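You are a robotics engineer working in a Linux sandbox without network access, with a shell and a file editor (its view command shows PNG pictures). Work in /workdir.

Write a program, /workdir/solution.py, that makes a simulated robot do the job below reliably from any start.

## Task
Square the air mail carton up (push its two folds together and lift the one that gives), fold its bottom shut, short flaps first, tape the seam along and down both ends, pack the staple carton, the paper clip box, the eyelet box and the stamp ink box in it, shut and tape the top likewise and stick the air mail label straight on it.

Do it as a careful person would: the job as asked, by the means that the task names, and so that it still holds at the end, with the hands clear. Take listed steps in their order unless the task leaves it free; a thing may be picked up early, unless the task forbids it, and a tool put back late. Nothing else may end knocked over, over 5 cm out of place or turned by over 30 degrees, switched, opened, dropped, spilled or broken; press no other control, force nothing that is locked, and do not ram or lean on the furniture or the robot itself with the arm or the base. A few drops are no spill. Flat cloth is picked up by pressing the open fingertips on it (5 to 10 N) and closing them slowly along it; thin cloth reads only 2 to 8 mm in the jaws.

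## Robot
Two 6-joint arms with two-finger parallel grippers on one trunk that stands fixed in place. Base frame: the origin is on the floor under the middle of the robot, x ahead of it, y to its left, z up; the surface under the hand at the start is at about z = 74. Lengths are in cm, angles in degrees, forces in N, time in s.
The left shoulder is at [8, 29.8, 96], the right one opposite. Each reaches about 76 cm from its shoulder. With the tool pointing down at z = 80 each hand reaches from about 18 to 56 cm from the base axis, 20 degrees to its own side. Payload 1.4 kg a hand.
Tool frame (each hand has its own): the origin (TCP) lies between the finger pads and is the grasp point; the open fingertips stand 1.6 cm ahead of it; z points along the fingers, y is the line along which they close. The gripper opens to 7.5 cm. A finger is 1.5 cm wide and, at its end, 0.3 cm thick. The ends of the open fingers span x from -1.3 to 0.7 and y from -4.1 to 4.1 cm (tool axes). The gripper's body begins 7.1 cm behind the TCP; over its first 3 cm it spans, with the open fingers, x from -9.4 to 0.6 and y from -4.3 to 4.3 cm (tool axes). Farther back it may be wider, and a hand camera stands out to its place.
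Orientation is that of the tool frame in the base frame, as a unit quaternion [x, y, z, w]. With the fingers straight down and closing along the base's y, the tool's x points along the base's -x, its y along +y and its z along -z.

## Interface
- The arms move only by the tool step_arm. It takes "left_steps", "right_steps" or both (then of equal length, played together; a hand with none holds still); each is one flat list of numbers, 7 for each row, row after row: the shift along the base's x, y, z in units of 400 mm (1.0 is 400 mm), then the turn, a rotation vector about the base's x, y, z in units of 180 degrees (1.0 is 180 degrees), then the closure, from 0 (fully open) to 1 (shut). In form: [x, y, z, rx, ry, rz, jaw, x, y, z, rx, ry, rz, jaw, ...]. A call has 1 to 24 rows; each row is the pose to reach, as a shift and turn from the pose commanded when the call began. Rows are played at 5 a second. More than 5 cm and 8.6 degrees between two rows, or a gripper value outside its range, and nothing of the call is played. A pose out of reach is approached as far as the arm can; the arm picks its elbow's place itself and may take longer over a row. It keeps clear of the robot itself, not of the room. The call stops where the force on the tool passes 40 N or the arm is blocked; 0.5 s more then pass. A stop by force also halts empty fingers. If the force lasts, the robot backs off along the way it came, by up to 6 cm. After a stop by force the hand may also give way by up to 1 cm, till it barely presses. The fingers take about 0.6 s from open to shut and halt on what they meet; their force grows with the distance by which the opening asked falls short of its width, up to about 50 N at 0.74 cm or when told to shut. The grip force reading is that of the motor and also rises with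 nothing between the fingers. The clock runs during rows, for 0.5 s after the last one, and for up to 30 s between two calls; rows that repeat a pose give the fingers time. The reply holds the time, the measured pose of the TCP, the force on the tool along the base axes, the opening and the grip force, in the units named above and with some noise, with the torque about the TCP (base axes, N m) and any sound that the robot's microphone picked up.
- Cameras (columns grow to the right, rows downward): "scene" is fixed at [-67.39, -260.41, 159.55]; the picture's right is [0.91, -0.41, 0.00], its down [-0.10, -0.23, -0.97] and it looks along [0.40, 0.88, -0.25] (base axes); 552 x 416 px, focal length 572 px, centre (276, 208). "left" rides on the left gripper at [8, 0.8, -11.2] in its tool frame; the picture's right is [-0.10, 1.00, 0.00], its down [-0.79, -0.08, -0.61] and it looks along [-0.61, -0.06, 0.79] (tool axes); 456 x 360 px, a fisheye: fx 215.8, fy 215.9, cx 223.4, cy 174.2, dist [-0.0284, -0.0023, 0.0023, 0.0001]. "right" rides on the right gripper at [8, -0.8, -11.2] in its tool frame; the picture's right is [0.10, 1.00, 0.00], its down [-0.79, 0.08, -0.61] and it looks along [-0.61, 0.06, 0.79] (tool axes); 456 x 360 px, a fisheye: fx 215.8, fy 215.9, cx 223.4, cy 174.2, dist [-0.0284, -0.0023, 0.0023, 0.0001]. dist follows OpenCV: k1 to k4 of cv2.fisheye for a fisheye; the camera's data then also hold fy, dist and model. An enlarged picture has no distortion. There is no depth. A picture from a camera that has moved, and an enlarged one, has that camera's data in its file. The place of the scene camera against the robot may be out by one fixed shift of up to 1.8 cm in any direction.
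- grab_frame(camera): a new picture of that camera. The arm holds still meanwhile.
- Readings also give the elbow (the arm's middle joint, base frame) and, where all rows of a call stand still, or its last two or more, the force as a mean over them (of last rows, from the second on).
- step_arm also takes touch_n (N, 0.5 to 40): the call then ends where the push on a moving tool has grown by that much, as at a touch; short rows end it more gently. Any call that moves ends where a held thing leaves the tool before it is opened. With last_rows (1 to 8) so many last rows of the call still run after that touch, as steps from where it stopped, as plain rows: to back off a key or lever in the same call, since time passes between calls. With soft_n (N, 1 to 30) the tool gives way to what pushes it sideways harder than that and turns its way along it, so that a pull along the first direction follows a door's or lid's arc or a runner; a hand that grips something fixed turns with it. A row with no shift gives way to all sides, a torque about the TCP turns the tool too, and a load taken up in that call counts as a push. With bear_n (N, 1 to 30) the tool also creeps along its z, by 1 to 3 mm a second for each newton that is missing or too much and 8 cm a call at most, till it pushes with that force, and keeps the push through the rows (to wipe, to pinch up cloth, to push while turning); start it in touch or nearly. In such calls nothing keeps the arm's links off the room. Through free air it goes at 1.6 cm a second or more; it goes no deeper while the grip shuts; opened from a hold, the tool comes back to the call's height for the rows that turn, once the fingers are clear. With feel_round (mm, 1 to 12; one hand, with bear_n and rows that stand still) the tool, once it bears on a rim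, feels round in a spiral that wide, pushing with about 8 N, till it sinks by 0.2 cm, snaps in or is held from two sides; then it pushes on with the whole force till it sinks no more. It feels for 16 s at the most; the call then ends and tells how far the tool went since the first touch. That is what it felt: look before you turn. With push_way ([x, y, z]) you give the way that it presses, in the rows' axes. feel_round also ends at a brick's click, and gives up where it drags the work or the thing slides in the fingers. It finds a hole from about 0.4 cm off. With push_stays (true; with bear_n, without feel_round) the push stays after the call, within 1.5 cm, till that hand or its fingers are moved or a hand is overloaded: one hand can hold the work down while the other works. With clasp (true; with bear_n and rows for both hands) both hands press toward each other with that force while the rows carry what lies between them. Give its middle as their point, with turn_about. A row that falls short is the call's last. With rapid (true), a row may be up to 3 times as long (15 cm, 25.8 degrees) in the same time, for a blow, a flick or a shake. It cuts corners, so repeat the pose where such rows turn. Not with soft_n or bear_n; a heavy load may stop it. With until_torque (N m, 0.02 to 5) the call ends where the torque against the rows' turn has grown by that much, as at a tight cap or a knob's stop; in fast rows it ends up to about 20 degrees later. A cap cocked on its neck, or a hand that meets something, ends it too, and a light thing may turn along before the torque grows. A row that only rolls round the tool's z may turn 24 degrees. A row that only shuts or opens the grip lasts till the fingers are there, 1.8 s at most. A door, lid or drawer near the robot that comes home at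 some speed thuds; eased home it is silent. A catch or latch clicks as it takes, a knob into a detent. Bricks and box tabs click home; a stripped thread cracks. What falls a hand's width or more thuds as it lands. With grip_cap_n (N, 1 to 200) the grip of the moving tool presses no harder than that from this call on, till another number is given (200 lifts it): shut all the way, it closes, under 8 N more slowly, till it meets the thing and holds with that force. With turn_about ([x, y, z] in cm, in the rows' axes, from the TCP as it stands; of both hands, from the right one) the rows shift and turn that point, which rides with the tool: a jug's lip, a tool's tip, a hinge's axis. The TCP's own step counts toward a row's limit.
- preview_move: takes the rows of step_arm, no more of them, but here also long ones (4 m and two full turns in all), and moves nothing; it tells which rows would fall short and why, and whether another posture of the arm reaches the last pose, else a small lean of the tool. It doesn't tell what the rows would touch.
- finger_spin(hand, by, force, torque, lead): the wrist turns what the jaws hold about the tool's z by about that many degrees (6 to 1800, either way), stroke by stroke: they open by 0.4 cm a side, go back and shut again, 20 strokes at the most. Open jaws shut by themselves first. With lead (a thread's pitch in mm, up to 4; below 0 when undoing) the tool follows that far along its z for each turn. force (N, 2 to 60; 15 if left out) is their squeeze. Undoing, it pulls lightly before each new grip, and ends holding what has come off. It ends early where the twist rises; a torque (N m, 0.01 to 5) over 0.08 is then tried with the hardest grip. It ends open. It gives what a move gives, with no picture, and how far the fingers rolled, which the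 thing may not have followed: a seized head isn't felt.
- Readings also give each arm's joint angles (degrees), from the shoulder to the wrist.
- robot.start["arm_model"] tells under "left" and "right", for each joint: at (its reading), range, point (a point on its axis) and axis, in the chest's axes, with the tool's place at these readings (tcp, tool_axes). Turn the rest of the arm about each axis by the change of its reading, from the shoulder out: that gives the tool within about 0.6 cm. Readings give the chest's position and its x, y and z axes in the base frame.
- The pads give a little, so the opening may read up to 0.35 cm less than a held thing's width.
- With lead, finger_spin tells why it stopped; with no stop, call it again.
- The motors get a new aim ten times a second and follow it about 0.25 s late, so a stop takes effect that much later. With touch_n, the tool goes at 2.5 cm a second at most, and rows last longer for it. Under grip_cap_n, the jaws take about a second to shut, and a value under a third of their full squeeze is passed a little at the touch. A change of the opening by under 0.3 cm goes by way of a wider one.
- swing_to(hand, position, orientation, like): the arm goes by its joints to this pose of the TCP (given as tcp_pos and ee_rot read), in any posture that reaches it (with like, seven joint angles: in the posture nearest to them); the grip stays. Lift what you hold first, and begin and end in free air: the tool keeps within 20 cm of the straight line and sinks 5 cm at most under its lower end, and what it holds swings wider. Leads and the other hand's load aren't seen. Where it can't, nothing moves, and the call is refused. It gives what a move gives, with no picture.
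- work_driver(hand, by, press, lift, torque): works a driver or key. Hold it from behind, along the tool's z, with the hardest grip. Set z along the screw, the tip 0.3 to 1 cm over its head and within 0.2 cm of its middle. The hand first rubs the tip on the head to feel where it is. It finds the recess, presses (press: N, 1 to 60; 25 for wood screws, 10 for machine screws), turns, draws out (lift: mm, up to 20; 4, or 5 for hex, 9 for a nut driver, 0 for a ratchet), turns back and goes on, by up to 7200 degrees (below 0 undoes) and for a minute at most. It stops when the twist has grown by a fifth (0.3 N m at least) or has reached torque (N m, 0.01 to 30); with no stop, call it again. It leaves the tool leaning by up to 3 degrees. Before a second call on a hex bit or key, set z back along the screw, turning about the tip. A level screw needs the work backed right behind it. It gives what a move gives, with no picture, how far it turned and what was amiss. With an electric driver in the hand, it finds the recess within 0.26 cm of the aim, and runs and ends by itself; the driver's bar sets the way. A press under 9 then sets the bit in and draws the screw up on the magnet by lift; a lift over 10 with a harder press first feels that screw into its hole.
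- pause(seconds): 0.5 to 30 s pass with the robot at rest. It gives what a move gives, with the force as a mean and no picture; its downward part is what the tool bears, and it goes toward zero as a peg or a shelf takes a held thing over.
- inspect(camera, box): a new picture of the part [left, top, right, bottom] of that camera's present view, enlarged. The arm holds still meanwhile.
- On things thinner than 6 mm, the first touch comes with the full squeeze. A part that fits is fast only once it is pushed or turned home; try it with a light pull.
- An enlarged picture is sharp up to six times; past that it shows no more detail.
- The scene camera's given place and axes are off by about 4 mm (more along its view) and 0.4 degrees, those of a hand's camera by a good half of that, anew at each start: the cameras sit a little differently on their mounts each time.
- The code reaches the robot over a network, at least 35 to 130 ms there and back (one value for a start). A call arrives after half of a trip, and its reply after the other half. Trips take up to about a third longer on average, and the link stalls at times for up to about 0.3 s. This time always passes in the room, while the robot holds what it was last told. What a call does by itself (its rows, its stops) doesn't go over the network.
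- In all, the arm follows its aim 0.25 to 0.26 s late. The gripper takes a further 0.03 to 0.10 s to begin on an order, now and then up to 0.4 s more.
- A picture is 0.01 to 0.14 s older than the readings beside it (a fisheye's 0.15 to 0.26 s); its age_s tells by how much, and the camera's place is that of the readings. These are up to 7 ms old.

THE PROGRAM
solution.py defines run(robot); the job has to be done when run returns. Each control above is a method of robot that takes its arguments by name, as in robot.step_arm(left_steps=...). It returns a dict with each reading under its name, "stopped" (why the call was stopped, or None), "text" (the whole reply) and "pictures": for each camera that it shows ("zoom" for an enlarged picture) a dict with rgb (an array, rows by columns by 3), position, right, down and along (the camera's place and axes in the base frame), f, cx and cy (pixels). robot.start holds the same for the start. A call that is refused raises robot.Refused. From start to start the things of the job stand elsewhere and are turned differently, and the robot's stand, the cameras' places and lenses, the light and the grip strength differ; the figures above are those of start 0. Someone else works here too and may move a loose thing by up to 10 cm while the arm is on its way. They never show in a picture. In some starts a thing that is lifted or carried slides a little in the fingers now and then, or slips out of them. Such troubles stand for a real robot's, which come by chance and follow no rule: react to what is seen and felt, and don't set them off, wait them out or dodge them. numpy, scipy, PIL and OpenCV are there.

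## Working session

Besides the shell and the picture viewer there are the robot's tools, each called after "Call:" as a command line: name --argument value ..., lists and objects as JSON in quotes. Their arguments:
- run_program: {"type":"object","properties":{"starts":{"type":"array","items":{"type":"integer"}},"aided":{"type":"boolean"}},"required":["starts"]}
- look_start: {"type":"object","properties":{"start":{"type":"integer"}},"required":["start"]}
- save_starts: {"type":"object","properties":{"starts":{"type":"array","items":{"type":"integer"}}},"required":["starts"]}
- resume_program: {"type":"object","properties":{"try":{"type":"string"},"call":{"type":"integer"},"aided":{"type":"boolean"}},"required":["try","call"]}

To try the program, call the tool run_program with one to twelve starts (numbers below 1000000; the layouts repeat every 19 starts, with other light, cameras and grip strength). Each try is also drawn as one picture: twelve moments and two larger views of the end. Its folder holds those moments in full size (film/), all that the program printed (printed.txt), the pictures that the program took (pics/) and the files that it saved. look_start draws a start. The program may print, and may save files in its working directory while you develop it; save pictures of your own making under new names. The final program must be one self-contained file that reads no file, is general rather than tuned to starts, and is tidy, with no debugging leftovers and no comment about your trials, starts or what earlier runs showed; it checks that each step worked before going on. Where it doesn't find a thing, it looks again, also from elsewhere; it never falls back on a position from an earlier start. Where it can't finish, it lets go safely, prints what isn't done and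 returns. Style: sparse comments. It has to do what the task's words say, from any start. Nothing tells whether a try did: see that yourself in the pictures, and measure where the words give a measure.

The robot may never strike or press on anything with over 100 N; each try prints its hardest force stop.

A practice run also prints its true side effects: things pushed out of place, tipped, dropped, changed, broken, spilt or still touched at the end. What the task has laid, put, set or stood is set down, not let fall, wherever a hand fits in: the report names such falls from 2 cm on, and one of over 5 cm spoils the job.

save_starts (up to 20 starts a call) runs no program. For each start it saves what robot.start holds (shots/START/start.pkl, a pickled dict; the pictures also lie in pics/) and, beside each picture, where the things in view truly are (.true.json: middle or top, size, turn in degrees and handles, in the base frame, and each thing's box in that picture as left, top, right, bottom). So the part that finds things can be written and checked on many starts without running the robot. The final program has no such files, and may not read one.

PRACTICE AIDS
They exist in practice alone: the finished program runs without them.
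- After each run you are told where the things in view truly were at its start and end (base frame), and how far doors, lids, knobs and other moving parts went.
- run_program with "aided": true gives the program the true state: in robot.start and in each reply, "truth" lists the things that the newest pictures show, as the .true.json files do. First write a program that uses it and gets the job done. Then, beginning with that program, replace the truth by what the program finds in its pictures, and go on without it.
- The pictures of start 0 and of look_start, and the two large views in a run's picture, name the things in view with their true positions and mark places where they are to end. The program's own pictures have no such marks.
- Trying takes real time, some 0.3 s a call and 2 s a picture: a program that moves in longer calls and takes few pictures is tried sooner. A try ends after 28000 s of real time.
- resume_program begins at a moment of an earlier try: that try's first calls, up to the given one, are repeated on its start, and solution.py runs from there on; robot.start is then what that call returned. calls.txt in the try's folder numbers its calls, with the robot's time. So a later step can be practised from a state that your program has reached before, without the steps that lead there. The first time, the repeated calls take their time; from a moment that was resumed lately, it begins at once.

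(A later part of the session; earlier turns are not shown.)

```bash
cd /workdir && cat src/i_tape.py src/j_pack.py src/k_label.py src/y_run.py src/zz_main.py
```

```text
# ---------------------------------------------------------------- taping

UPENDED = np.column_stack([-Z, -X, Y])
WALL, ROLLER, TAIL, STEEP = 12.15, 1.4, 7.0, 46

# The roller's place along the seam and over the lid, the gun's tilt, and its push along the seam and upward.
BEFORE_WALL = (-15, 5, 5)
FIRST_WALL = ((-14.3, 2, 0), (-14.3, -4, 0), (-WALL, -4, 0), (-WALL, -4, 0, 6), (-WALL, -0.6, 0, 6), (-WALL, 0.4, 0, 2),
              (-12.4, 2.9, 0), (-9.5, 3.2, 5), (-9.5, ROLLER, 8), (-9.5, ROLLER, 8, 0, -6), (-2, ROLLER, 10, 0, -6))
LAST_WALL = ((9.5, ROLLER, 15, 0, -6), (10.5, 1.8, 18), (13, 1.8, 26), (13, -1.6, STEEP), (WALL, -1.6, STEEP, -6),
             (WALL, -TAIL, STEEP, -6))
CUT = ((WALL, -TAIL, 36, -4), (WALL, -TAIL, 31, -4), (WALL, 0.8 - TAIL, 30, -4), (WALL, 1.6 - TAIL, 28, -4), (WALL, 2.4 - TAIL, 26, -4))
AWAY = ((15, -5.5, 40), (16, 4, 22), (5, 7, 10))


def lid_of(carton):
    return rim_of(carton).shifted(CARD / 2 * Z)


def rolling(lid, grip, along, up, tilt, push=0.0, lift=0.0):
    return lid @ Pose((along, 0, up), rot(Y, tilt) @ UPENDED) @ grip, lid.R @ vec(push, 0, lift)


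def straddling(lid, up, force=0.0):
    """The open left fingertips on both long flaps, near the seam's last end."""
    return tip(lid @ (6.5, 0, up), leaning(heading(lid.R[:, 0]), 42)), -force * Z


def pinning(lid, up, force=0.0):
    """The shut left fingertips on the lid, beside the gun's way."""
    return tip(lid @ (7, -5.6, up), leaning(heading(lid.R[:, 0]) - 45, 55, -45)), -force * Z


def taping_place(bench):
    """Where on the table, and how turned, the carton leaves both arms most room for taping."""
    height, held = lid_of(bench.things["carton"]).p[2], placed(BACKWARD.inv(), GUN_BALLS)
    obstacles, best = bench.room.obstacles(("carton", "gun", "table")), (None, -np.inf)

    def rooms(lid):
        for left, keys in ((straddling(lid, 0)[0], FIRST_WALL[1::9]), (pinning(lid, 0)[0], LAST_WALL[::5] + CUT[1:2])):
            yield margin("left", left) / 8
            for key in keys:
                pose = rolling(lid, BACKWARD, *key)[0]
                balls = np.vstack([arm_balls("right", pose, 2), placed(pose, held)])
                yield from (margin("right", pose) / 8, clear_of(balls[6:], obstacles), apart(balls, arm_balls("left", left, 3)))
        for h in HANDS:
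            pose = herding(h, lid, 3)[0]
            yield from (margin(h, pose) / 5, clear_of(arm_balls(h, pose, OPEN)[6:], obstacles))

    for x, y, yaw in lattice(bench.spot[0] + vec(0, -2, -4, -6), (2, 0, 4, -2, -4), (140, 136, 144, 148)):
        if x >= bench.near + 10:
            lid, least = Pose((x, y, height), rot(Z, yaw)), 3.0
            for room in rooms(lid):
                least = min(least, room)
                if least < best[1] + 0.1:
                    break
            else:
                best = lid, least
    return best[0]


def seat_in_hand(bench, grip):
    """The right hand's grip on the gun as both cameras show it, or else as it was meant."""
    hand, boxes = bench.arms.pose("right"), GUN.at(grip.inv()).boxes()
    fit = Fit([Thing(lambda _: boxes, GUN.colours, 0.45).at(hand)], [(0.5, 0.5, 0.5, 5, 5, 5)], bench.views(hiding=()),
              (30, 20, 14, 9, 6, 4, 3))
    return grip @ fit.thing.pose.inv() @ hand if fit.sure else grip


def roll_strip(bench, grip):
    """Holds the flaps down and rolls one strip up the first wall, along the seam and down the last."""
    arms = bench.arms

    def lid():
        return lid_of(bench.things["carton"])

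    def roll(keys, **options):
        return arms.go("right", [rolling(lid(), grip, *key) for key in keys], hold=1, **options)

    def hold_down():
        arms.go("left", straddling(lid(), 5), speed=10)
        for up, force, opening in ((2.4, 10, OPEN), (1.5, 11, 5), (0.6, 11, 3.2)):
            arms.go("left", straddling(lid(), up, force), speed=4, opening=opening, hold=1)

    def pin():
        arms.go("left", [arms.want["left"], straddling(lid(), 5)], speed=5)
        arms.go("left", pinning(lid(), 3), opening=0)
        arms.go("left", [pinning(lid(), 0.4), pinning(lid(), 0.4, 10)], speed=3, hold=1)

    arms.point["right"], arms.load["right"] = grip.inv().p, (GUN_WEIGHT * Z, grip.inv() @ GUN_MIDDLE)
    if not bench.hover("carton", lambda: {"left": straddling(lid(), 9)[0]}, OPEN, LOOSE):
        return
    hold_down()
    note_flaps(bench, LONG, 89)
    bench.see("carton", bench.views(["left"]), (1, 1, 0, 0, 0, 3), 0)
    if not (roll(FIRST_WALL[:2], speed=8) or roll(FIRST_WALL[2:], speed=3)):
        pin()
        if not (roll(LAST_WALL[:1], speed=4) or roll(LAST_WALL[1:], speed=3, spin=15)):
            for key in CUT:
                if roll([key], speed=4, spin=15) or "snap" in arms.last["text"]:
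                    break
            roll(AWAY, speed=8)
    arms.go("left", [arms.want["left"], arms.want["left"].shifted(6 * Z)], speed=8)


def lay_tape(bench):
    grip, lid = draw_gun(bench), lid_of(bench.things["carton"])
    bench.room.travel(left=stance("left", *LOOKOUTS[0]), right=rolling(lid, grip, *BEFORE_WALL)[0], speed=15, spin=30, hold=2)
    if holds(bench, "right", HANDLE):
        roll_strip(bench, seat_in_hand(bench, grip))
    bench.room.travel(left=HOME["left"])
    lay_gun(bench, bench.gun_park, grip)


def taped(bench):
    """Whether the tape's deeper colour shows all along the seam and down both ends."""
    views, lid = bench.look_from(LOOKOUTS[0]), lid_of(bench.things["carton"])
    spots = [(vec(x, 0, 0), Z) for x in range(-9, 10, 3)] + [(vec(10.9 * side, 0, -2.2), side * X) for side in (-1, 1)]

    def warmth(view, points):
        red, _, blue = np.log(view.read(view.rgb, view.pixels(points)[None])[0].T + 0.025)
        return np.median(red - blue)

    def contrast(view, spot, normal):
        points = lid @ (spot + lattice((0,), (-1, 0, 1, -5.4, -4.7, -4, 4, 4.7, 5.4), (0,)))
        seen = unit(view.pose.p - points[1]) @ lid.R @ normal > 0.15 and view.shows(points[:3]).all()
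        return warmth(view, points[:3]) - warmth(view, points[3:]) if seen else 0

    return all(max(contrast(view, *spot) for view in views) > 0.17 for spot in spots)


def tape_shut(bench):
    for _ in range(3):
        herd(bench, taping_place(bench))
        lay_tape(bench)
        shut = check_flaps(bench, LONG).min() > 78
        herd(bench)
        if shut and taped(bench):
            return
    raise Failed("the tape does not hold the seam")


# ---------------------------------------------------------------- packing

def floor_of(carton):
    return rim_of(carton).shifted(-9.8 * Z)


def in_carton(bench, name, views):
    """Whether the box's colour shows over a good part of its size inside the carton."""
    colour, (length, width, height) = BOXES[name]
    points = floor_of(bench.things["carton"]) @ lattice(np.arange(-10, 10.1, 0.5), np.arange(-6.5, 6.6, 0.5), (height,))
    return max(0.25 * np.sum(view.shows(points) * view.read(view.masks[colour], view.pixels(points)[None])[0])
               for view in views) > 0.2 * length * width


def over_carton(bench):
    return tip(floor_of(bench.things["carton"]) @ (2, 0, 22), rot(Y, -20) @ down(-90, -4))


def put_in(bench, name, grip):
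    """Lowers the held box into its slot, lets it go and says whether it is then seen in the carton."""
    arms, (x, y, tilt, *_) = bench.arms, SLOTS[name]
    width, same_grip = bench.carried[name].shape[1], box_grips(bench.carried[name], *SLOTS[name][3:])[0]

    def at(up, lean=0.0):
        share = np.interp(up, (1, 5, 12), (1, 0.8, 0.4))
        place = vec(x, share * y, up + abs(np.sin(np.radians(tilt))) * width / 2)
        pose = floor_of(bench.things["carton"]) @ Pose(place, rot(X, share * tilt) @ rot(Z, 180)) @ same_grip
        return pose.turned(Y, -np.interp(up, (8, 19.5), (0, lean)))

    def shaft():
        lean = max((0, 8, 16, 24, 32), key=lambda lean: min(margin("left", at(19.5, lean)), margin("left", at(14, lean)), 20))
        return [at(up, lean) for up in (19.5, 15, 12, 8, 5)]

    if not bench.hover("carton", lambda: {"left": shaft()[0]}, None, LOOSE):
        put_aside(bench, name, grip)
        return False
    if holds(bench, "left", width):
        arms.go("left", shaft(), speed=8)
        arms.go("left", [at(1), at(0)], speed=3.5, hold=1)
    let_go(bench, "left", width + 0.7)
    thing = bench.carried.pop(name)
    if arms.tip("left")[2] < TABLE + 19:
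        arms.go("left", [at(1)] + shaft()[::-1], speed=9, hold=1)
    if in_carton(bench, name, bench.views(["left"])):
        return True
    bench.room.travel(left=over_carton(bench), opening=0, hold=1)
    if in_carton(bench, name, bench.views(["left"])):
        return True
    bench.things[name] = thing
    seek_box(bench, name)
    return False


def pack_box(bench, name):
    for _ in range(6):
        herd(bench, slack=1.5)
        bench.room.travel(right=stance("right", *LOOKOUTS[0]))
        stage_box(bench, name, lambda thing: packing_grip(bench, name, thing)[1])
        if (grip := take_box(bench, name, packing_grip)) and put_in(bench, name, grip):
            return
    raise Failed(f"the {name} could not be packed")


def pack_boxes(bench):
    for name in SLOTS:
        pack_box(bench, name)


# ---------------------------------------------------------------- labelling

PINCH, FAR_END = vec(-4.3, 0, 0), vec(5.7, 0, 0)


def label_grip(skew, pitch, roll):
    """The fingertips over and under the label's near end."""
    return Pose(PINCH, rot(Z, skew) @ rot(Y, pitch) @ frame(X, -Z) @ rot(Z, roll)) @ Pose((0, 0, -1.6))


def label_place(lid):
    return lid @ Pose((0, -2.9, 0.1))


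def to_label(label, grip):
    at = label @ grip
    return [at.shifted(up * Z - back * flat(heading(at.R[:, 2]))) for back, up in ((5, 5), (5, 0), (0, 0))]


def off_feeder(label, grip):
    return [(label @ grip).shifted(up * Z - back * label.R[:, 0]) for back, up in ((3, 1.5), (4, 12))]


def laying(place, grip, angle):
    """The hand on the arc about the label's far end."""
    return place @ Pose(10 * (X - rot(Y, angle) @ X) + 0.35 * Z) @ grip


def dabbing(place, along, up, force=0.0):
    return tip(place @ (along, 0, up), leaning(100, 42)), -force * Z


def label_plan(bench):
    """The grip to take the label with, the grip to lay it with and the carton's place that leave most room."""
    room, label, best = bench.room, bench.things["label"].pose, (None, -np.inf)
    height = lid_of(bench.things["carton"]).p[2]
    lids = [Pose((*bench.spot[:2], height), rot(Z, yaw)) for yaw in (90, 80, 70)]
    for skew, roll in itertools.product((0, -10, 10, -20, 20, -30, 30), (90, -90)):
        pitch, pick = room.easiest("right", (20, 30, 40, 50), lambda pitch: to_label(label, label_grip(skew, pitch, roll))
                                   + off_feeder(label, label_grip(skew, pitch, roll)), ("label", "feeder", "carton"), 3, 2)
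        grip = label_grip(skew, 22, roll)
        lid, lay = room.easiest("right", lids, lambda lid: [laying(label_place(lid), grip, a) for a in (0, 60)], ("carton",), 1.5, 2)
        score = min(pick, lay, 2) - 0.01 * abs(skew) - 0.005 * pitch
        if score > best[1]:
            best = (label_grip(skew, pitch, roll), grip, lid), score
    return best[0]


def take_label(bench, grip):
    """Pinches the label's free end and peels it off the feeder, unless that has been moved."""
    arms = bench.arms
    there = bench.hover("label", lambda: {"right": to_label(bench.things["label"].pose, grip)[0]}, 3)
    label = bench.things["label"].pose
    bench.room.fixed["feeder"] = FEEDER.at(label).boxes()
    if there:
        arms.go("right", to_label(label, grip)[1:], speed=5, hold=1)
        arms.grip("right", 0)
        arms.go("right", off_feeder(label, grip)[0], speed=3)
        arms.go("right", off_feeder(label, grip)[1], speed=6, hold=1)
    return there


def present_label(bench, grip):
    """Holds the label over its place; gives the grip as it is seen there, or None if the label is still on the feeder."""
    arms, room = bench.arms, bench.room

    def place():
        return label_place(lid_of(bench.things["carton"]))

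    def poses():
        return {"left": dabbing(place(), 12, 9)[0], "right": laying(place(), grip, 75)}

    room.held["right"] = placed(grip.inv(), beads(PINCH, PINCH + (6, 0, -6), 3.5, 3))
    room.travel(**poses(), opening={"left": 3.5}, speed=12, spin=25, hold=1)
    bench.follow("carton", poses, None, LOOSE)
    arms.go("right", laying(place(), grip, 55), speed=3, hold=1)
    hanging = arms.pose("right") @ grip.inv() @ Pose().turned(Y, 34, PINCH)
    fit = Fit([HELD_LABEL.at(hanging)], [(0.6, 0.6, 0.6, 8, 8, 8)], bench.views(["left"], hiding=()), (40, 30, 20, 14, 9, 6, 4, 3))
    if fit.sure:
        skew = heading(hanging.R.T @ fit.thing.pose.R[:, 0])
        return grip.turned(Z, -skew * (abs(skew) > 3), PINCH)
    if bench.see("label", bench.look_from(LOOKOUTS[3]), radius=0):
        room.held["right"] = NOTHING
        return None
    room.travel(left=poses()["left"], opening=3.5)
    return grip


def lay_label(bench, grip):
    """Lowers the label from its far end on, presses it down with the left hand and draws the right one out."""
    arms, place = bench.arms, label_place(lid_of(bench.things["carton"]))

    def dab(along):
        arms.go("left", [arms.want["left"].shifted(1.5 * Z), dabbing(place, along, 1.5), dabbing(place, along, 0.3),
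                         dabbing(place, along, 0.3, 6)], speed=4, hold=1)

    arms.go("right", laying(place, grip, 55), speed=3, spin=15, hold=1)
    arms.go("right", [laying(place, grip, angle) for angle in (45, 35, 25, 15, 6)], speed=3, hold=1)
    arms.go("left", dabbing(place, 3, 2), speed=10)
    for along in (3, 0):
        dab(along)
    bench.room.held["right"] = NOTHING
    arms.shift("right", 0.5 * Z, opening=1.4, hold=2)
    arms.shift("right", -3.5 * place.R[:, 0], speed=2, hold=1)
    arms.shift("right", -6 * place.R[:, 0] + 4 * Z, speed=8)
    for along in (-3.2, -5.2, 1, 5.2):
        dab(along)
    arms.go("left", [arms.want["left"], dabbing(place, 12, 9)], speed=8)
    bench.things["label"] = LABEL.at(place)


def check_label(bench):
    views = []
    for place in LOOKOUTS[::-1]:
        views += bench.look_from(place)
        if bench.see("carton", views, LOOSE) and bench.see("label", views, radius=4):
            label = lid_of(bench.things["carton"]).inv() @ bench.things["label"].pose
            if abs(heading(label.R[:, 0])) < 8:
                return
    raise Failed("the label is not seen to sit straight on the carton")


def stick_label(bench):
    for _ in range(4):
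        pick, grip, lid = label_plan(bench)
        herd(bench, lid)
        bench.room.travel(left=HOME["left"])
        if take_label(bench, pick) and (grip := present_label(bench, grip)):
            lay_label(bench, grip)
            return check_label(bench)
    raise Failed("the label did not come off the feeder")


# ---------------------------------------------------------------- the job

def put_gun_back(bench):
    if bench.gun_home:
        move_gun(bench, bench.gun_home)
    bench.room.travel(**HOME)


def put_held_back(bench):
    for name, thing in list(bench.carried.items()):
        hand, width = ("right", HANDLE) if name == "gun" else ("left", thing.shape[1])
        set_down(bench, hand, name, thing.pose, bench.grips[hand], 11, width, min(width + 3, OPEN))


STEPS = (("find the things", Bench.survey), ("make room", make_room), ("square the carton up", square_up),
         ("turn its bottom up", stand_on_top), ("fold the bottom shut", fold_shut), ("tape the bottom", tape_shut),
         ("stand the carton on its bottom", stand_on_bottom), ("pack the boxes", pack_boxes), ("fold the top shut", fold_shut),
         ("tape the top", tape_shut), ("stick the label on", stick_label), ("put the tape gun back", put_gun_back))


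def run(robot):
    bench = Bench(robot)
    for done, (_, step) in enumerate(STEPS):
        try:
            step(bench)
        except (Failed, robot.Refused) as trouble:
            print(f"Stopped: {trouble}. Not done: " + ", ".join(words for words, _ in STEPS[done:]) + ".")
            for tidy in (put_held_back, put_gun_back):
                with contextlib.suppress(Failed, robot.Refused):
                    tidy(bench)
            return
    print("The carton is packed, taped and labelled.")
```

```bash
cd /workdir && cat src/g_carton.py src/z_dev.py; cat dev/r1.py dev/r3.py; cat dry.sh; wc -l dev/dry.py
```

```text
# ---------------------------------------------------------------- squaring and turning the carton

LOOSE = (3, 3, 0, 0, 0, 10, 15, *[5] * 8)
FLAT_RIM = np.vstack([beads((x, -17.8, 0.5), (x, 17.8, 0.5), 0.1, 9) for x in (-12.2, 12.2)])
FOLD_GAP = 19.4
TILTED = {h: rot(X, -40 * SIDE[h]) @ down() for h in HANDS}


def beside_fold(hand, middle, y, z):
    return middle @ tip(vec(0, SIDE[hand] * y, z), TILTED[hand])


def clasping(hand, middle, yaw, pitch, out=0.0):
    """The open fingertips on the carton's end wall."""
    return Pose(middle + SIDE[hand] * (10.9 + out) * flat(yaw + 90), facing(hand, yaw, pitch, 52, -90)) @ Pose((-0.7, 0, -1.6))


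def work_room(bench, hand):
    """The hand, as balls, wherever it goes low and far out while it opens and turns the carton."""
    return np.vstack([arm_balls(hand, pose, opening)[14:] for pose, opening in (
        (beside_fold(hand, Pose(bench.flat_spot), FOLD_GAP, 0), 0), (clasping(hand, bench.flat_spot + (0, 6, 9.9), 0, 26, 1.5), OPEN),
        (clasping(hand, bench.spot + 9.9 * Z, 0, 26, 1.5), OPEN), (clasping(hand, bench.spot + (2.5, 0, 8.8), 0, 116, 1.5), OPEN))])


def flat_middle(bench):
    """The middle of the flat carton on the table, with x toward its top flaps."""
    pose = bench.things["carton"].pose
    return Pose((*(pose @ (-7, -7, 0))[:2], TABLE), rot(Z, heading(pose.R[:, 2])))


def slide_flat(bench, goal):
    """One stroke with two fingertips on the flat carton, toward the goal and square to the robot."""
    def plan():
        start = flat_middle(bench)
        angle = np.clip(-heading(start.R[:, 0]), -42, 42)
        way = [Pose(start.p + min(2 * t, 1) * (goal - start.p), rot(Z, angle * t) @ start.R) for t in np.linspace(0, 1, 7)]
        for k in range(1, 7):
            while clear_of(placed(way[k], FLAT_RIM), bench.things["poster"].boxes()) < min(k / 3, 1.2):
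                way[k] = way[k].shifted(-0.5 * X)
        paths = {}
        for h in HANDS:
            points = [pose @ (start.R.T @ flat(90 - angle / 2) * 10.5 * SIDE[h] + 0.7 * Z) for pose in way]
            points = [points[0] + 6 * Z] + points
            leans = [facing(h, 0, pitch, 15, roll) for pitch, roll in ((75, 0), (62, 0), (88, 0), (100, 0), (90, 60))]
            R = bench.room.easiest(h, leans, lambda R: [tip(p, R) for p in points], but=("carton", "table"), opening=0)[0]
            paths[h] = [tip(p, R) for p in points]
        return paths, way[-1] @ start.inv()

    def dragging(path):
        return [(b, 2.5 * (b.p - a.p) / max(a.gap(b)[0], 0.15) - 4.5 * Z) for a, b in zip(path[1:], path[2:])]

    if not bench.hover("carton", lambda: {h: path[0] for h, path in plan()[0].items()}, 0):
        return
    paths, change = plan()
    if not bench.both(lambda h: [paths[h][1], (paths[h][1], -4.5 * Z)], speed=7, hold=1):
        bench.both(lambda h: dragging(paths[h]), speed=7, hold=1)
        bench.things["carton"] = bench.things["carton"].at(change @ bench.things["carton"].pose)
    bench.both(lambda h: [bench.arms.want[h], bench.arms.want[h].shifted(7 * Z)], speed=12)
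    if not bench.see("carton", bench.views()):
        bench.seek("carton")


def open_flat(bench):
    """Pushes the two folds together and lifts the right one up and over, far enough for the creases to give."""
    arms = bench.arms
    if not bench.hover("carton", lambda: {h: beside_fold(h, flat_middle(bench), FOLD_GAP, 8) for h in HANDS}, {"left": 0, "right": 0.5}):
        return
    middle = flat_middle(bench)

    def beside(h, y, z):
        return beside_fold(h, middle, y, z)

    def way(*force):
        return middle.R @ vec(0, *force)

    def here(h):
        return middle @ Pose((middle.inv() @ arms.pose(h).p) * (0, 1, 1) - 0.2 * X, TILTED[h])

    bench.both(lambda h: beside(h, FOLD_GAP, 2), speed=12)
    bench.both(lambda h: (beside(h, FOLD_GAP, 0.2), -2 * Z), speed=2.5, hold=1)
    low = {h: arms.tip(h)[2] - TABLE for h in HANDS}
    bench.both(lambda h: (beside(h, 17.0, low[h]), way(-1.5 * SIDE[h], -0.5)), speed=2, hold=1)
    bench.both(lambda h: (here(h), way(-7 * SIDE[h], -3)), speed=2, hold=1)
    arms.move(left=(here("left"), way(-9, -7)), right=(here("right"), way(10, -1)), speed=4, hold=1)
    left, right = here("left"), here("right")
    fold = vec(*(left @ TIP)[:2], TABLE + 0.4)
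    span = np.linalg.norm(arms.tip("left") - arms.tip("right"))

    def corner(angle):
        return fold + way(-LENGTH - 14.2 * np.cos(np.radians(angle)), 14.2 * np.sin(np.radians(angle)))

    def push(angle, force, off, toward=None):
        return Pose(corner(angle) + off, right.R), force * unit(fold - corner(angle) if toward is None else toward)

    def given():
        return span - np.linalg.norm(arms.tip("left") - arms.tip("right")) > 1.3

    off = right.p - corner(2)
    arms.move(left=(left, way(-10, -7)), right=[push(a, f, off) for a, f in ((8, 13), (16, 15), (26, 15), (36, 14))],
              speed=4, hold=1)
    for force in (19, 23, 27):
        if not given():
            arms.move(left=(left, way(-0.7 * force, -9)), right=push(36, force, off), speed=4, hold=2)
    if not given() or arms.tip("right")[2] < TABLE + 3:
        bench.both(lambda h: [here(h), beside(h, FOLD_GAP, 2), beside(h, FOLD_GAP, 9)], speed=8)
        return
    off = -1.2 * right.R[:, 2]
    arms.move(left=(left, way(-6, -6)), right=push(45, 10, off), speed=4, opening={"right": 2.0}, hold=1)
    arms.move(left=(left, way(-5, -5)), right=[push(a, 7, off) for a in (55, 65, 75, 85)] + [push(90, 11, off, way(0.45, -1))],
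              speed=7)
    arms.go("left", [left.shifted(way(4, 1.5)), tip(fold + way(13, 10), rot(X, -25) @ down(0, 15))])
    arms.go("right", [push(a, 10, off, way(0.35, -1)) for a in np.linspace(95, 135, 6)], speed=6, hold=1)
    arms.wait(4)
    arms.go("right", [push(a, 0, off) for a in np.linspace(130, 75, 6)], speed=8)
    arms.shift("right", -4 * right.R[:, 2])
    bench.things["carton"] = CARTON.at(Pose(fold + way(-10.9, 7), middle.R @ LYING), [70] + [0] * 8)


def square_up(bench):
    for _ in range(4):
        for _ in range(7):
            middle = flat_middle(bench)
            if np.linalg.norm(middle.p - bench.flat_spot) < 1.3 and abs(heading(middle.R[:, 0])) < 4:
                break
            slide_flat(bench, bench.flat_spot)
        open_flat(bench)
        bench.seek("carton", LOOSE)
        if bench.things["carton"].shape[0] > 45:
            return
    raise Failed("the carton did not open")


def middle_of(carton):
    return carton.pose @ (WIDTH / 2 * (flat(180 - carton.shape[0]) - Y))


def upper(carton):
    """Where the angles of the flaps that are uppermost begin in the carton's shape."""
    return 5 if carton.pose.R[2, 2] > 0 else 1


def rim_of(carton):
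    """The middle of the standing carton's upper rim, with x along the seam toward the left hand."""
    return Pose(middle_of(carton) + 5.05 * Z, rot(Z, wrap(heading(carton.pose.R[:, 0]) - 110, 180) + 110))


def turn_over(bench, grasp, lift, height):
    """Clasps the carton by its ends, this far from its middle, and tips it a quarter turn away from the robot."""
    arms, goal = bench.arms, vec(*bench.spot[:2], TABLE + height)

    def yaw():
        return wrap(heading(bench.things["carton"].pose.R[:, 0]) - 90, 180)

    def clasp(h, t, out=0.0, up=0.0, force=0.0):
        start, top = middle_of(bench.things["carton"]), TABLE + lift
        z = np.interp(t, (0, 0.12, 0.35, 0.7, 0.9, 1), (start[2], start[2] + 2.5, top, top, min(top, goal[2] + 5), goal[2]))
        done = np.interp(t, (0.05, 0.6), (0, 1))
        left_over = yaw() * (1 - done)
        point = vec(*(start + done * (goal - start))[:2], z + up) + rot(Z, left_over) @ rot(Y, 90 * t) @ grasp
        pitch = np.interp(start[0] + grasp[0], (32, 42), (42, 26)) + 90 * t
        return clasping(h, point, left_over, pitch, out), -force * SIDE[h] * flat(left_over + 90)

    def off(h):
        pose = arms.want[h]
        return [pose, pose.shifted((0, 1.5 * SIDE[h], 0.6)), pose.shifted((0, 3.5 * SIDE[h], 4)).turned(Y, -0.25 * joints(h, pose)[0][3])]

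    for _ in range(3):
        out = 3.5 + 0.12 * abs(90 - bench.things["carton"].shape[0])
        bench.follow("carton", lambda: {h: clasp(h, 0, out, 3)[0] for h in HANDS}, OPEN, LOOSE)
        before = bench.things["carton"]
        after = before.at(Pose(goal, rot(Y, 90) @ rot(Z, -yaw()) @ before.pose.R), [90, *before.shape[1:]])
        if not bench.both(lambda h: [clasp(h, 0, 1.5), clasp(h, 0, force=6)], speed=4, hold=1):
            bench.both(lambda h: [clasp(h, t, up=0.6 * t, force=6) for t in np.linspace(0.1, 1, 10)], speed=8, spin=25, hold=1)
            bench.both(lambda h: clasp(h, 1, up=-0.6, force=6), speed=3, hold=1)
        bench.things["carton"] = after
        bench.both(off, speed=6)
        bench.seek("carton", LOOSE, others=[before])
        if bench.things["carton"].pose.R[:, 2] @ after.pose.R[:, 2] > 0.7:
            return
    raise Failed("the carton could not be turned over")


def stand_on_top(bench):
    turn_over(bench, vec(0, 0, 2.5), 15.5, 12.15)


def stand_on_bottom(bench):
    herd(bench)
    turn_over(bench, vec(-2.5, 0, 0), 15.5, 7.38)
    turn_over(bench, vec(-3, 0, 2.5), 11, 5.3)


def herding(hand, rim, out=0.0, force=0.0, twist=0.0, up=0.0):
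    """The open left fingertips on one end wall of the standing carton, the shut right ones on the other."""
    yaw, outward = heading(rim.R[:, 0]), SIDE[hand] * rim.R[:, 0]
    point = rim.p + (up - 2.3) * Z + (11.1 + out) * outward
    if hand == "right":
        return tip(point, facing(hand, yaw - 90, np.interp(yaw, (100, 140), (62, 50 - 2 * up)), 14)), -force * outward
    lean = np.interp(yaw, (70, 90, 105, 143), (34, 42, 42, 32))
    return Pose(point + (0.2 - 0.04 * (lean - 32)) * outward, leaning(yaw + twist, lean)) @ Pose((0.5, 0, -1.6)), -force * outward


def herd(bench, goal=None, slack=1.0):
    """Slides and turns the standing carton between the hands till it is at the goal, or square before the robot."""
    arms, jaws, goal = bench.arms, {"left": OPEN, "right": 0}, goal or Pose(bench.spot, rot(Z, 90))

    def rim():
        return rim_of(bench.things["carton"])

    def beside(h):
        return herding(h, rim(), 3.5, up=4)[0]

    end = Pose((*goal.p[:2], rim().p[2]), goal.R)
    for widening in (0, 0.25, 0.5, 0.75, 1, 1):
        if rim().near(end, 1.5 * (slack + widening), 3.5 * (slack + widening)):
            return
        if not bench.hover("carton", lambda: {h: beside(h) for h in HANDS}, jaws, LOOSE):
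            continue
        start, twist = rim(), 0.0
        if not (bench.both(lambda h: herding(h, start, 2), speed=12)
                or bench.both(lambda h: [herding(h, start), herding(h, start, 0, 7)], speed=4, hold=1)):
            bench.both(lambda h: [herding(h, start.toward(end, t), 0, 7) for t in np.linspace(0, 1, 7)], speed=6, spin=20, hold=1)
            for _ in range(2):
                twist += np.clip(wrap(heading(end.R[:, 1]) - heading(arms.pose("left").R[:, 1]), 180), -8, 8)
                bench.both(lambda h: herding(h, end, 0, 7, twist), spin=15, hold=1)
            bench.things["carton"] = bench.things["carton"].at(end @ start.inv() @ bench.things["carton"].pose)
        bench.both(lambda h: [herding(h, rim()), herding(h, rim(), 2), beside(h)], speed=8, hold=1)
        if not (bench.see("carton", bench.views(), LOOSE) and rim().near(end, 1.5, 3.5)):
            bench.seek("carton", LOOSE)
    raise Failed("the carton could not be brought into place")


# ---------------------------------------------------------------- development aids
import os, pickle, time, json, sys, traceback
np.set_printoptions(precision=2, suppress=True, linewidth=200)
LOG = open("log.txt", "a", buffering=1)
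START = int(os.getcwd().split("start")[-1].split("_")[0]) if "start" in os.getcwd() else -1
BENCH = [None]


def log(*a):
    print(*[round(float(x), 2) if isinstance(x, (float, np.floating)) else x for x in a], file=LOG)


def fmt(v, n=1):
    return "(" + " ".join("%.*f" % (n, x) for x in np.ravel(v)) + ")"


def caller():
    f = sys._getframe(2)
    while f.f_code.co_name in ("both", "go", "shift", "grip", "move", "_play", "call", "wait", "<lambda>", "<listcomp>", "spy_move", "travel", "follow", "<genexpr>", "<dictcomp>", "views", "view", "look_from", "seek", "hover"): f = f.f_back
    return "%s:%d" % (f.f_code.co_name, f.f_lineno - f.f_code.co_firstlineno)


class Spy:
    def __init__(self, robot):
        self.r, self.start, self.Refused, self.n, self.truth, self.fresh, self.t = robot, robot.start, robot.Refused, 0, {}, {}, 0
        self.note(robot.start)

    def note(self, r):
        if r.get("truth"):
            self.fresh = {t["name"].replace("air mail carton ", ""): t for t in r["truth"]}
            self.truth.update(self.fresh)
        self.t = r.get("time_s", self.t)

    def __getattr__(self, name):
        f = getattr(self.r, name)

        def call(**k):
            self.n += 1
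            r = f(**k)
            self.note(r)
            if r.get("stopped") and "as much as was asked" not in r["stopped"]:
                log("   [%d] STOP %s" % (self.n, str(r["stopped"])[:150]))
            for line in r["text"].split("\n"):
                if line and not line.startswith(("left_", "right_", "time_s", "chest", "left joints", "right joints", "taken", "stopped", "stops so far")) and "times; it has" not in line:
                    log("   [%d] %s" % (self.n, line[:200]))
            return r
        return call


def state(A, tag="", hands=HANDS):
    s = "[%d] %s" % (A.robot.n, tag)
    for h in hands:
        p = A.pose(h)
        e, r = p.p - A.want[h].p, rotvec(p.R @ A.want[h].R.T)
        s += " | %s %s e%s%s F%s w%.1f" % (h[0], fmt(A.tip(h)), fmt(e), " r" + fmt(r, 0) if np.abs(r).max() > 2.5 else "", fmt(A.force(h), 0), A.width(h))
    log(s + "  " + angles(A))


def angles(A):
    skip = ("back wall", "right wall")
    return " ".join("%s=%.0f" % ("".join(w[0] for w in n.split()[:2]), t["now"]) for n, t in sorted(A.robot.fresh.items()) if abs(t.get("now", 0)) > 4 and n not in skip)


_move = Arms.move
def spy_move(self, left=None, right=None, **k):
    why = _move(self, left, right, **k)
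    f = sys._getframe(1)
    state(self, ("~" if "travel" in (f.f_code.co_name, f.f_back.f_code.co_name) else "") + caller(), [h for h, p in zip(HANDS, (left, right)) if p is not None])
    if caller().split(":")[0] in SNAPS and SCENE[0] and os.path.exists("/workdir/dev/snap_%d" % START):
        snap(middle_of(BENCH[0].things["carton"]) + 5 * Z, SNAPS[caller().split(":")[0]], caller().split(":")[0])
    return why
Arms.move = spy_move


def true_pose(A, name, thing):
    T = A.robot.fresh
    if name == "carton":
        mine, seen = [], []
        names = [w + s for w in ("front", "left", "back", "right") for s in (" wall", " bottom flap", " top flap")]
        A_ = A.robot.truth
        if "left wall" not in A_: return None
        shape = [A_["left wall"]["now"]] + [A_.get(w + s, {}).get("now", 0) for s in (" bottom flap", " top flap") for w in ("front", "left", "back", "right")]
        for n, b in zip(names, carton_boxes(shape)):
            if n in T and "centre" in T[n]: mine.append(b[:, 3]); seen.append(T[n]["centre"])
        if len(mine) < 4: return None
        mine, seen = np.array(mine), np.array(seen, float)
        R = Rotation.align_vectors(seen - seen.mean(0), mine - mine.mean(0))[0].as_matrix()
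        return Pose(seen.mean(0) - R @ mine.mean(0), R), np.array(shape)
    t = T.get({"gun": "blue tape gun", "label": "air mail label"}.get(name, name))
    if not t: return None
    R = rot(Z, t["yaw"] + 90 * (name == "label"))
    if name in BOXES:
        if (R.T @ thing.pose.R)[0, 0] < 0: R = R @ rot(Z, 180)
        return Pose(vec(*t["centre"]) - thing.shape[2] / 2 * Z, R), thing.shape
    return Pose(vec(*t["centre"]) + (R @ vec(14.25, -5.3, 0) if name == "gun" else 0), R), thing.shape


FITS = []
_fit = Fit.__init__
def spy_fit(self, *a, **k):
    _fit(self, *a, **k); FITS.append(self); del FITS[:-8]
Fit.__init__ = spy_fit


def draw(v, things, reach=4, k=1.5):
    im = cv2.resize(v.rgb.astype(np.uint8)[:, :, ::-1], None, fx=k, fy=k, interpolation=cv2.INTER_CUBIC)
    for t in things:
        w, l, P, o = v.outline(t.colours, t.boxes(), 5)
        if not len(w): continue
        for p, x in zip(v.pixels(P), v.edges(t.colours[w], P, o, reach)):
            cv2.circle(im, tuple(int(a) for a in ((p + .5) * k - .5) * 16), 14, (0, 255, 0) if abs(x) < 1.5 else (255, 0, 255) if np.isnan(x) else (0, 0, 255) if x > 99 else (0, 255, 255), -1, cv2.LINE_AA, 4)
    return im


def keep(tag, views, things):
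    n = BENCH[0].arms.robot.n
    cv2.imwrite("v_%03d_%s.jpg" % (n, tag), np.hstack([draw(v, things) for v in views[-2:]]))
    pickle.dump(pack(dict(views=[dict(lens=dict(v.lens, rgb=cv2.imencode(".jpg", v.rgb, (1, 97))[1]), pose=v.pose, balls=v.balls, hand=v.hand, cast=BENCH[0].eyes.casts[v.hand]) for v in views],
                          things=[(t.pose, t.shape) for t in things], truth=BENCH[0].arms.robot.fresh)), open("v_%03d_%s.pkl" % (n, tag), "wb"))


def report(b, name, extra=""):
    t = b.things[name]; true = true_pose(b.arms, name, t)
    s = "[%d] SEE %s %s hd %.0f %s" % (b.arms.robot.n, name, fmt(t.pose.p), heading(t.pose.R[:, 0]), extra)
    if name == "carton": s += " shape" + fmt(t.shape, 0)
    if true:
        s += " ERR" + fmt(t.pose.p - true[0].p) + fmt(rotvec(t.pose.R @ true[0].R.T))
        if name == "carton": s += fmt(t.shape - true[1], 0)
    log(s)


_see = Bench.see
def spy_see(self, name, views, *a, **k):
    FITS.clear(); before = self.things[name]
    ok = _see(self, name, views, *a, **k)
    report(self, name, "%s %s" % ("" if ok else "UNSURE", " ".join("%.2f/%d" % (f.share, f.count) for f in FITS)))
    if views: keep(name.split()[0], views, [self.things[name] if ok else FITS[0].thing])
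    return ok
Bench.see = spy_see

_seek = Bench.seek
def spy_seek(self, name, *a, **k):
    FITS.clear()
    try:
        views = _seek(self, name, *a, **k)
    except Failed:
        log("SEEK FAILED", name, " ".join("%.2f/%d" % (f.share, f.count) for f in FITS)); raise
    report(self, name, "seek%d %s" % (len(views), " ".join("%.2f/%d" % (f.share, f.count) for f in FITS)))
    keep(name.split()[0], views, [self.things[name]])
    return views
Bench.seek = spy_seek


_view = Eyes.view
def spy_view(self, hand, held=NOTHING):
    v = _view(self, hand, held); b = BENCH[0]; A = self.arms
    if b and "carton" in b.things:
        pickle.dump(pack(dict(lens=dict(v.lens, rgb=cv2.imencode(".jpg", v.rgb, (1, 97))[1]), pose=v.pose, balls=v.balls, hand=hand, cast=self.casts[hand], truth=A.robot.fresh,
                              things=b.things, hands={h: A.pose(h) for h in HANDS}, held=len(held))), open("w_%03d_%s_%s.pkl" % (A.robot.n, caller().split(":")[0], hand[0]), "wb"))
    return v
Eyes.view = spy_view


def true_gun(A, G0):
    from scipy.optimize import least_squares
    t = A.robot.fresh.get("blue tape gun")
    if not t or "handles" not in t: return None
    def G(x): return Pose(G0.p + x[:3], turn(x[3:]) @ G0.R)
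    def res(x):
        g = G(x)
        return np.r_[g @ (-14.25, 5.3, 0) - t["centre"], g @ (-23.68, 3.66, 0) - t["handles"][0], .17 * (np.degrees(np.arccos(g.R[2, 2])) - t.get("tilt", 0)), .01 * x[3:]]
    return G(least_squares(res, np.zeros(6)).x)


_seat = seat_in_hand
def seat_in_hand(b, grip):
    FITS.clear(); new = _seat(b, grip); A = b.arms; lid = lid_of(b.things["carton"]); G0 = A.pose("right") @ grip.inv(); T = true_gun(A, G0)
    def rel(G): return fmt(lid.R.T @ (G.p - G0.p)) + fmt(lid.R.T @ rotvec(G.R @ G0.R.T))
    log("SEAT %.2f/%d" % (FITS[-1].share, FITS[-1].count), "seen", rel(A.pose("right") @ new.inv()), "true", T and rel(T))
    return new


_check = check_flaps
def check_flaps(b, pair):
    a = _check(b, pair); log("FLAPS", pair, fmt(a, 0)); return a


_inside = in_carton
def in_carton(b, name, views):
    ok = _inside(b, name, views); t = b.arms.robot.fresh.get(name)
    log("INSIDE", name, ok, t and (fmt(floor_of(b.things["carton"]).inv() @ t["centre"]), t["yaw"], t.get("tilt")), SLOTS[name][:2]); return ok


_taped = taped
def taped(b):
    ok = _taped(b); log("TAPED", ok); return ok


_present = present_label
def present_label(b, grip):
    FITS.clear(); new = _present(b, grip)
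    log("HELD LABEL", " ".join("%.2f/%d" % (f.share, f.count) for f in FITS), new and fmt(rotvec(new.R @ grip.R.T))); return new


SNAPS = {"roll": 45, "lay_label": 32, "put_in": 45, "hold_down": 45}


def snap(at, size=50, name="s"):
    A, c = BENCH[0].arms, SCENE[0]
    d = np.array(at) - c["position"]
    z = d @ c["along"]
    u, v, s = c["cx"] + c["f"] * (d @ c["right"]) / z, c["cy"] + c["f"] * (d @ c["down"]) / z, c["f"] * size / z / 2
    pic = A.robot.inspect(camera="scene", box=[int(max(u - s, 0)), int(max(v - .75 * s, 0)), int(min(u + s, 552)), int(min(v + .75 * s, 416))])["pictures"]["zoom"]
    cv2.imwrite("s_%03d_%s.png" % (A.robot.n, name), pic["rgb"][:, :, ::-1])


SCENE = [None]
KINDS = {"carton": CARTON, "gun": GUN, "label": LABEL, "poster": POSTER, **{n: small_box(n) for n in BOXES}}


def pack(o):
    if isinstance(o, Pose): return ("__pose__", o.p, o.R)
    if isinstance(o, Flaws): return ("__flaws__", o.hand, o.values)
    if isinstance(o, dict): return {k: ("__thing__", pack(v.pose), v.shape, k) if isinstance(v, Thing) else pack(v) for k, v in o.items()}
    if isinstance(o, (list, tuple)): return type(o)(pack(v) for v in o)
    return o


def unpack(o):
    if isinstance(o, tuple) and o and isinstance(o[0], str):
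        if o[0] == "__pose__": return Pose(o[1], o[2])
        if o[0] == "__flaws__": return Flaws(o[1], o[2])
        if o[0] == "__thing__": return (FLAT_CARTON if o[3] == "carton" and o[2][0] < 20 else KINDS[o[3]]).at(unpack(o[1]), o[2])
    if isinstance(o, dict): return {k: unpack(v) for k, v in o.items()}
    if isinstance(o, (list, tuple)): return type(o)(unpack(v) for v in o)
    return o


def checkpoint(b, k):
    skip = ("robot", "last", "arms", "room", "eyes")
    parts = [{n: v for n, v in vars(o).items() if n not in skip} for o in (b, b.arms, b.room, b.eyes)]
    pickle.dump(pack((parts, b.arms.robot.n, b.arms.robot.truth, SCENE[0], b.arms.robot.t)), open("cp_%d.pkl" % k, "wb"))
    log("CHECKPOINT", k, "call", b.arms.robot.n, "t=%.0f cpu=%.0f" % (b.arms.robot.t, time.process_time()))


def restore(spy, path):
    parts, spy.n, truth, SCENE[0], _ = unpack(pickle.load(open(path, "rb")))
    b = Bench.__new__(Bench); b.arms = Arms(spy); b.room = Room(b.arms); b.eyes = Eyes.__new__(Eyes); b.eyes.arms = b.arms
    for o, part in zip((b, b.arms, b.room, b.eyes), parts): vars(o).update(part)
    b.things = b.room.things; spy.truth = {**truth, **spy.truth}
    return b


def dev_run(robot, last=99, resume=None):
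    """resume: {start: (run folder, step)}"""
    spy, first = Spy(robot), 0
    if robot.start["time_s"] > 1:
        folder, first = resume[START]
        b = restore(spy, "/workdir/runs/%s/cp_%d.pkl" % (folder, first))
    else:
        b = Bench(spy); SCENE[0] = robot.start["pictures"]["scene"]
    BENCH[0] = b
    try:
        for k, (words, step) in list(enumerate(STEPS))[first:last + 1]:
            log("==== %d %s" % (k, words))
            step(b)
            if k == 0:
                log("near", b.near, "ends", b.left_end, b.right_end, "spot", b.spot)
                for n in b.things: report(b, n)
            if k in (5, 9, 10): snap(middle_of(b.things['carton']) + 2 * Z, 40, 'step%d' % k)
            checkpoint(b, k + 1)
        log("FINISHED")
    except Exception as e:
        log("FAILED", repr(e) if isinstance(e, Failed) else traceback.format_exc())
def run(robot): dev_run(robot)
def lag(A, tag, why):
    h = "right"
    log("   LAG", tag, "told-read %.1f/%.1f told-true %.1f/%.1f" % (*A.told[h].gap(A.read(h)), *A.told[h].gap(A.pose(h))), fmt(joints(h, A.told[h])[0] - joints(h, A.read(h))[0]), "e", fmt(A.pose(h).p - A.want[h].p), why and why[:18])
def lay_tape(b):
    A = b.arms
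    grip, lid = draw_gun(b), lid_of(b.things["carton"])
    def at(*key): return rolling(lid, grip, *key)[0]
    base = at(-19, 9, 5)
    b.room.travel(left=stance("left", *LOOKOUTS[0]), right=base, speed=15, spin=30)
    def back():
        for _ in range(3):
            why = A.go("right", base, speed=12, spin=30)
            if not why: break
        if A.lost: A.regain("right")
        lag(A, "base", why)
    q0 = joints("right", base)[0]
    def Q(**k):
        q = q0.copy()
        for n, v in k.items(): q[int(n[1]) - 1] += v
        return chain("right", q)[0]
    for name, P in (("swing0", Q(q5=-35, q1=-5)), ("far", Q(q5=12, q2=22, q3=-34, q4=12, q1=-8))):
        log("   LAG ----", name, fmt(P.p), margin("right", P))
        lag(A, "arrive", A.go("right", P, speed=10, spin=25))
        for sp in (5, 3, 1.5):
            lag(A, "down %s" % sp, A.go("right", P.shifted(-3 * Z), speed=sp)); lag(A, "up %s" % sp, A.go("right", P, speed=sp))
        lag(A, "downup", A.go("right", [P.shifted(-3 * Z), P], speed=3))
        for n in (1, 2, 4):
            A.go("right", P.shifted(3 * Z), speed=8); lag(A, "hold %d" % n, A.go("right", P, speed=4, hold=n))
        back()
    b.room.travel(left=HOME["left"])
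    lay_gun(b, b.gun_park, grip)
    b.room.travel(**HOME, hold=2); lag(A, "home", None)
    raise Failed("end")
def run(robot):
    _r = restore
    def rs(spy, path):
        b = _r(spy, path); b.arms.lost = set(); return b
    globals()["restore"] = rs
    dev_run(robot, resume={60: ("048_start60", 5)})
#!/bin/bash
cd /workdir; export OMP_NUM_THREADS=1 OPENBLAS_NUM_THREADS=1
python3 dev/dry.py $1 $(seq 0 9) > /tmp/a.txt 2>&1 & python3 dev/dry.py $1 $(seq 10 18) > /tmp/b.txt 2>&1; wait; cat /tmp/a.txt /tmp/b.txt
90 dev/dry.py
```

```bash
cd /workdir && grep -E "LAG|STOP" runs/050_start60/log.txt | cut -c1-150 | head -50; grep -n -E "STOP|FAILED" runs/048_start*/log.txt | cut -c1-140 | head -30
```

```text
   LAG ---- swing0 (65.0 -23.8 120.0) 55.68
   LAG arrive told-read 4.5/8.0 told-true 6.7/11.9 (0.1 -0.8 -1.7 -5.2 -0.5 -0.9) e (-0.1 -0.3 1.1) None
   [178] STOP stopped in row 3 (right hand): the arm was blocked; the commanded pose is now the measured one
   LAG down 5 told-read 6.5/10.5 told-true 8.6/14.5 (0.0 -2.3 -2.0 -6.0 0.0 -0.9) e (0.0 0.0 0.0) stopped in row 3 (
   LAG up 5 told-read 8.5/12.7 told-true 10.6/16.7 (0.1 -2.2 -4.3 -5.9 0.1 -1.5) e (0.3 -0.3 -2.8) None
   [181] STOP stopped in row 5 (right hand): the arm was blocked; the commanded pose is now the measured one
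   LAG down 3 told-read 6.4/10.2 told-true 8.4/14.2 (0.0 -2.3 -2.0 -5.8 -0.0 -0.9) e (0.0 0.0 0.0) stopped in row 5 (
   [183] STOP stopped in row 16 (right hand): the arm was blocked; the commanded pose is now the measured one
   LAG up 3 told-read 6.4/10.2 told-true 8.4/14.2 (-0.0 -2.3 -2.0 -5.8 0.0 -0.9) e (0.0 0.0 0.0) stopped in row 16 
   [185] STOP stopped in row 7 (right hand): the held thing left the tool; the commanded pose is now the measured one
   LAG down 1.5 told-read 6.8/10.9 told-true 9.0/14.9 (0.0 -2.3 -2.1 -6.3 0.0 -0.9) e (0.0 0.0 0.0) stopped in row 7 (
   LAG up 1.5 told-read 8.0/12.0 told-true 10.1/16.0 (0.0 -2.6 -3.4 -5.7 0.3 -1.3) e (0.3 -0.1 -2.0) None
   LAG downup told-read 7.4/11.3 told-true 9.5/15.3 (-0.0 -2.0 -3.5 -5.6 0.3 -1.2) e (0.1 -0.1 -1.4) None
   LAG hold 1 told-read 8.0/12.6 told-true 10.1/16.6 (-0.1 -2.6 -2.7 -6.9 0.4 -1.3) e (0.0 -0.1 -2.0) None
   LAG hold 2 told-read 8.0/12.6 told-true 10.2/16.6 (-0.1 -2.8 -2.5 -7.0 0.3 -1.3) e (0.1 -0.1 -2.0) None
   LAG hold 4 told-read 7.8/12.5 told-true 10.0/16.5 (-0.0 -2.9 -2.1 -7.2 0.3 -1.3) e (0.1 -0.1 -1.8) None
   LAG base told-read 5.0/9.7 told-true 6.8/13.3 (-0.1 -1.5 -1.7 -6.4 0.5 -0.1) e (-0.1 0.3 -0.6) None
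   LAG ---- far (65.8 -15.5 120.2) 13.99
   LAG arrive told-read 4.7/9.1 told-true 6.2/12.6 (-0.5 -1.2 -1.5 -7.8 1.3 1.8) e (-0.1 -0.0 -0.6) None
   LAG down 5 told-read 5.9/10.7 told-true 7.5/14.2 (-0.6 -3.6 1.1 -10.0 1.2 2.3) e (0.3 0.1 -1.2) None
   LAG up 5 told-read 4.2/8.6 told-true 5.8/12.2 (-0.5 -1.4 -0.1 -9.1 1.2 2.5) e (-0.2 -0.0 -0.2) None
   LAG down 3 told-read 5.8/10.5 told-true 7.4/14.0 (-0.5 -3.9 1.8 -10.5 1.1 2.5) e (0.4 -0.0 -1.1) None
   LAG up 3 told-read 4.4/8.7 told-true 6.0/12.2 (-0.5 -1.3 -0.9 -8.4 1.1 2.4) e (-0.2 0.0 -0.4) None
   LAG down 1.5 told-read 5.8/10.6 told-true 7.4/14.2 (-0.4 -3.4 1.1 -10.2 1.1 2.5) e (0.3 -0.1 -1.1) None
   LAG up 1.5 told-read 4.3/8.2 told-true 5.8/11.7 (-0.3 -1.6 -0.3 -8.2 0.7 2.4) e (-0.1 -0.1 -0.2) None
   LAG downup told-read 4.4/8.7 told-true 6.0/12.2 (-0.4 -2.0 0.5 -9.2 0.8 2.5) e (-0.0 -0.0 -0.4) None
   LAG hold 1 told-read 5.3/9.6 told-true 6.9/13.2 (-0.3 -2.9 0.7 -9.2 0.8 2.3) e (0.0 -0.1 -0.6) None
   LAG hold 2 told-read 5.3/9.8 told-true 6.9/13.3 (-0.3 -2.9 0.8 -9.6 0.8 2.4) e (-0.0 -0.1 -0.7) None
   LAG hold 4 told-read 5.9/10.4 told-true 7.4/13.9 (-0.4 -3.2 0.3 -9.3 0.9 2.3) e (0.2 -0.1 -1.2) None
   LAG base told-read 4.6/8.8 told-true 6.5/12.4 (0.2 -2.1 -0.9 -5.2 -0.1 -0.9) e (0.0 -0.0 0.3) None
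runs/048_start60/log.txt:154:   [178] STOP stopped in row 16 (right hand): the arm was blocked; the commanded pose is now the measured one
runs/048_start60/log.txt:156:   [179] STOP stopped in row 13 (right hand): the arm was blocked; the commanded pose is now the measured one
runs/048_start60/log.txt:158:   [180] STOP stopped in row 14 (right hand): the arm was blocked; the commanded pose is now the measured one
runs/048_start60/log.txt:160:FAILED Failed('the hands are held up on their way')
runs/048_start62/log.txt:320:   [356] STOP stopped in row 18 (right hand): the force on the tool passed its limit at 42 N (the readings are 
runs/048_start62/log.txt:391:FAILED Failed('the long flaps did not fold')
runs/048_start69/log.txt:300:   [334] STOP stopped in row 13 (right hand): the force on the tool passed its limit at 41 N (the readings are 
runs/048_start69/log.txt:341:FAILED Failed('the short flaps did not fold')
runs/048_start71/log.txt:225:   [246] STOP stopped in row 14 (left hand): the held thing left the tool; the commanded pose is now the measur
runs/048_start72/log.txt:430:FAILED Failed('the label is not seen to sit straight on the carton')
runs/048_start74/log.txt:312:   [348] STOP stopped in row 13 (right hand): the force on the tool passed its limit at 41 N (the readings are 
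```

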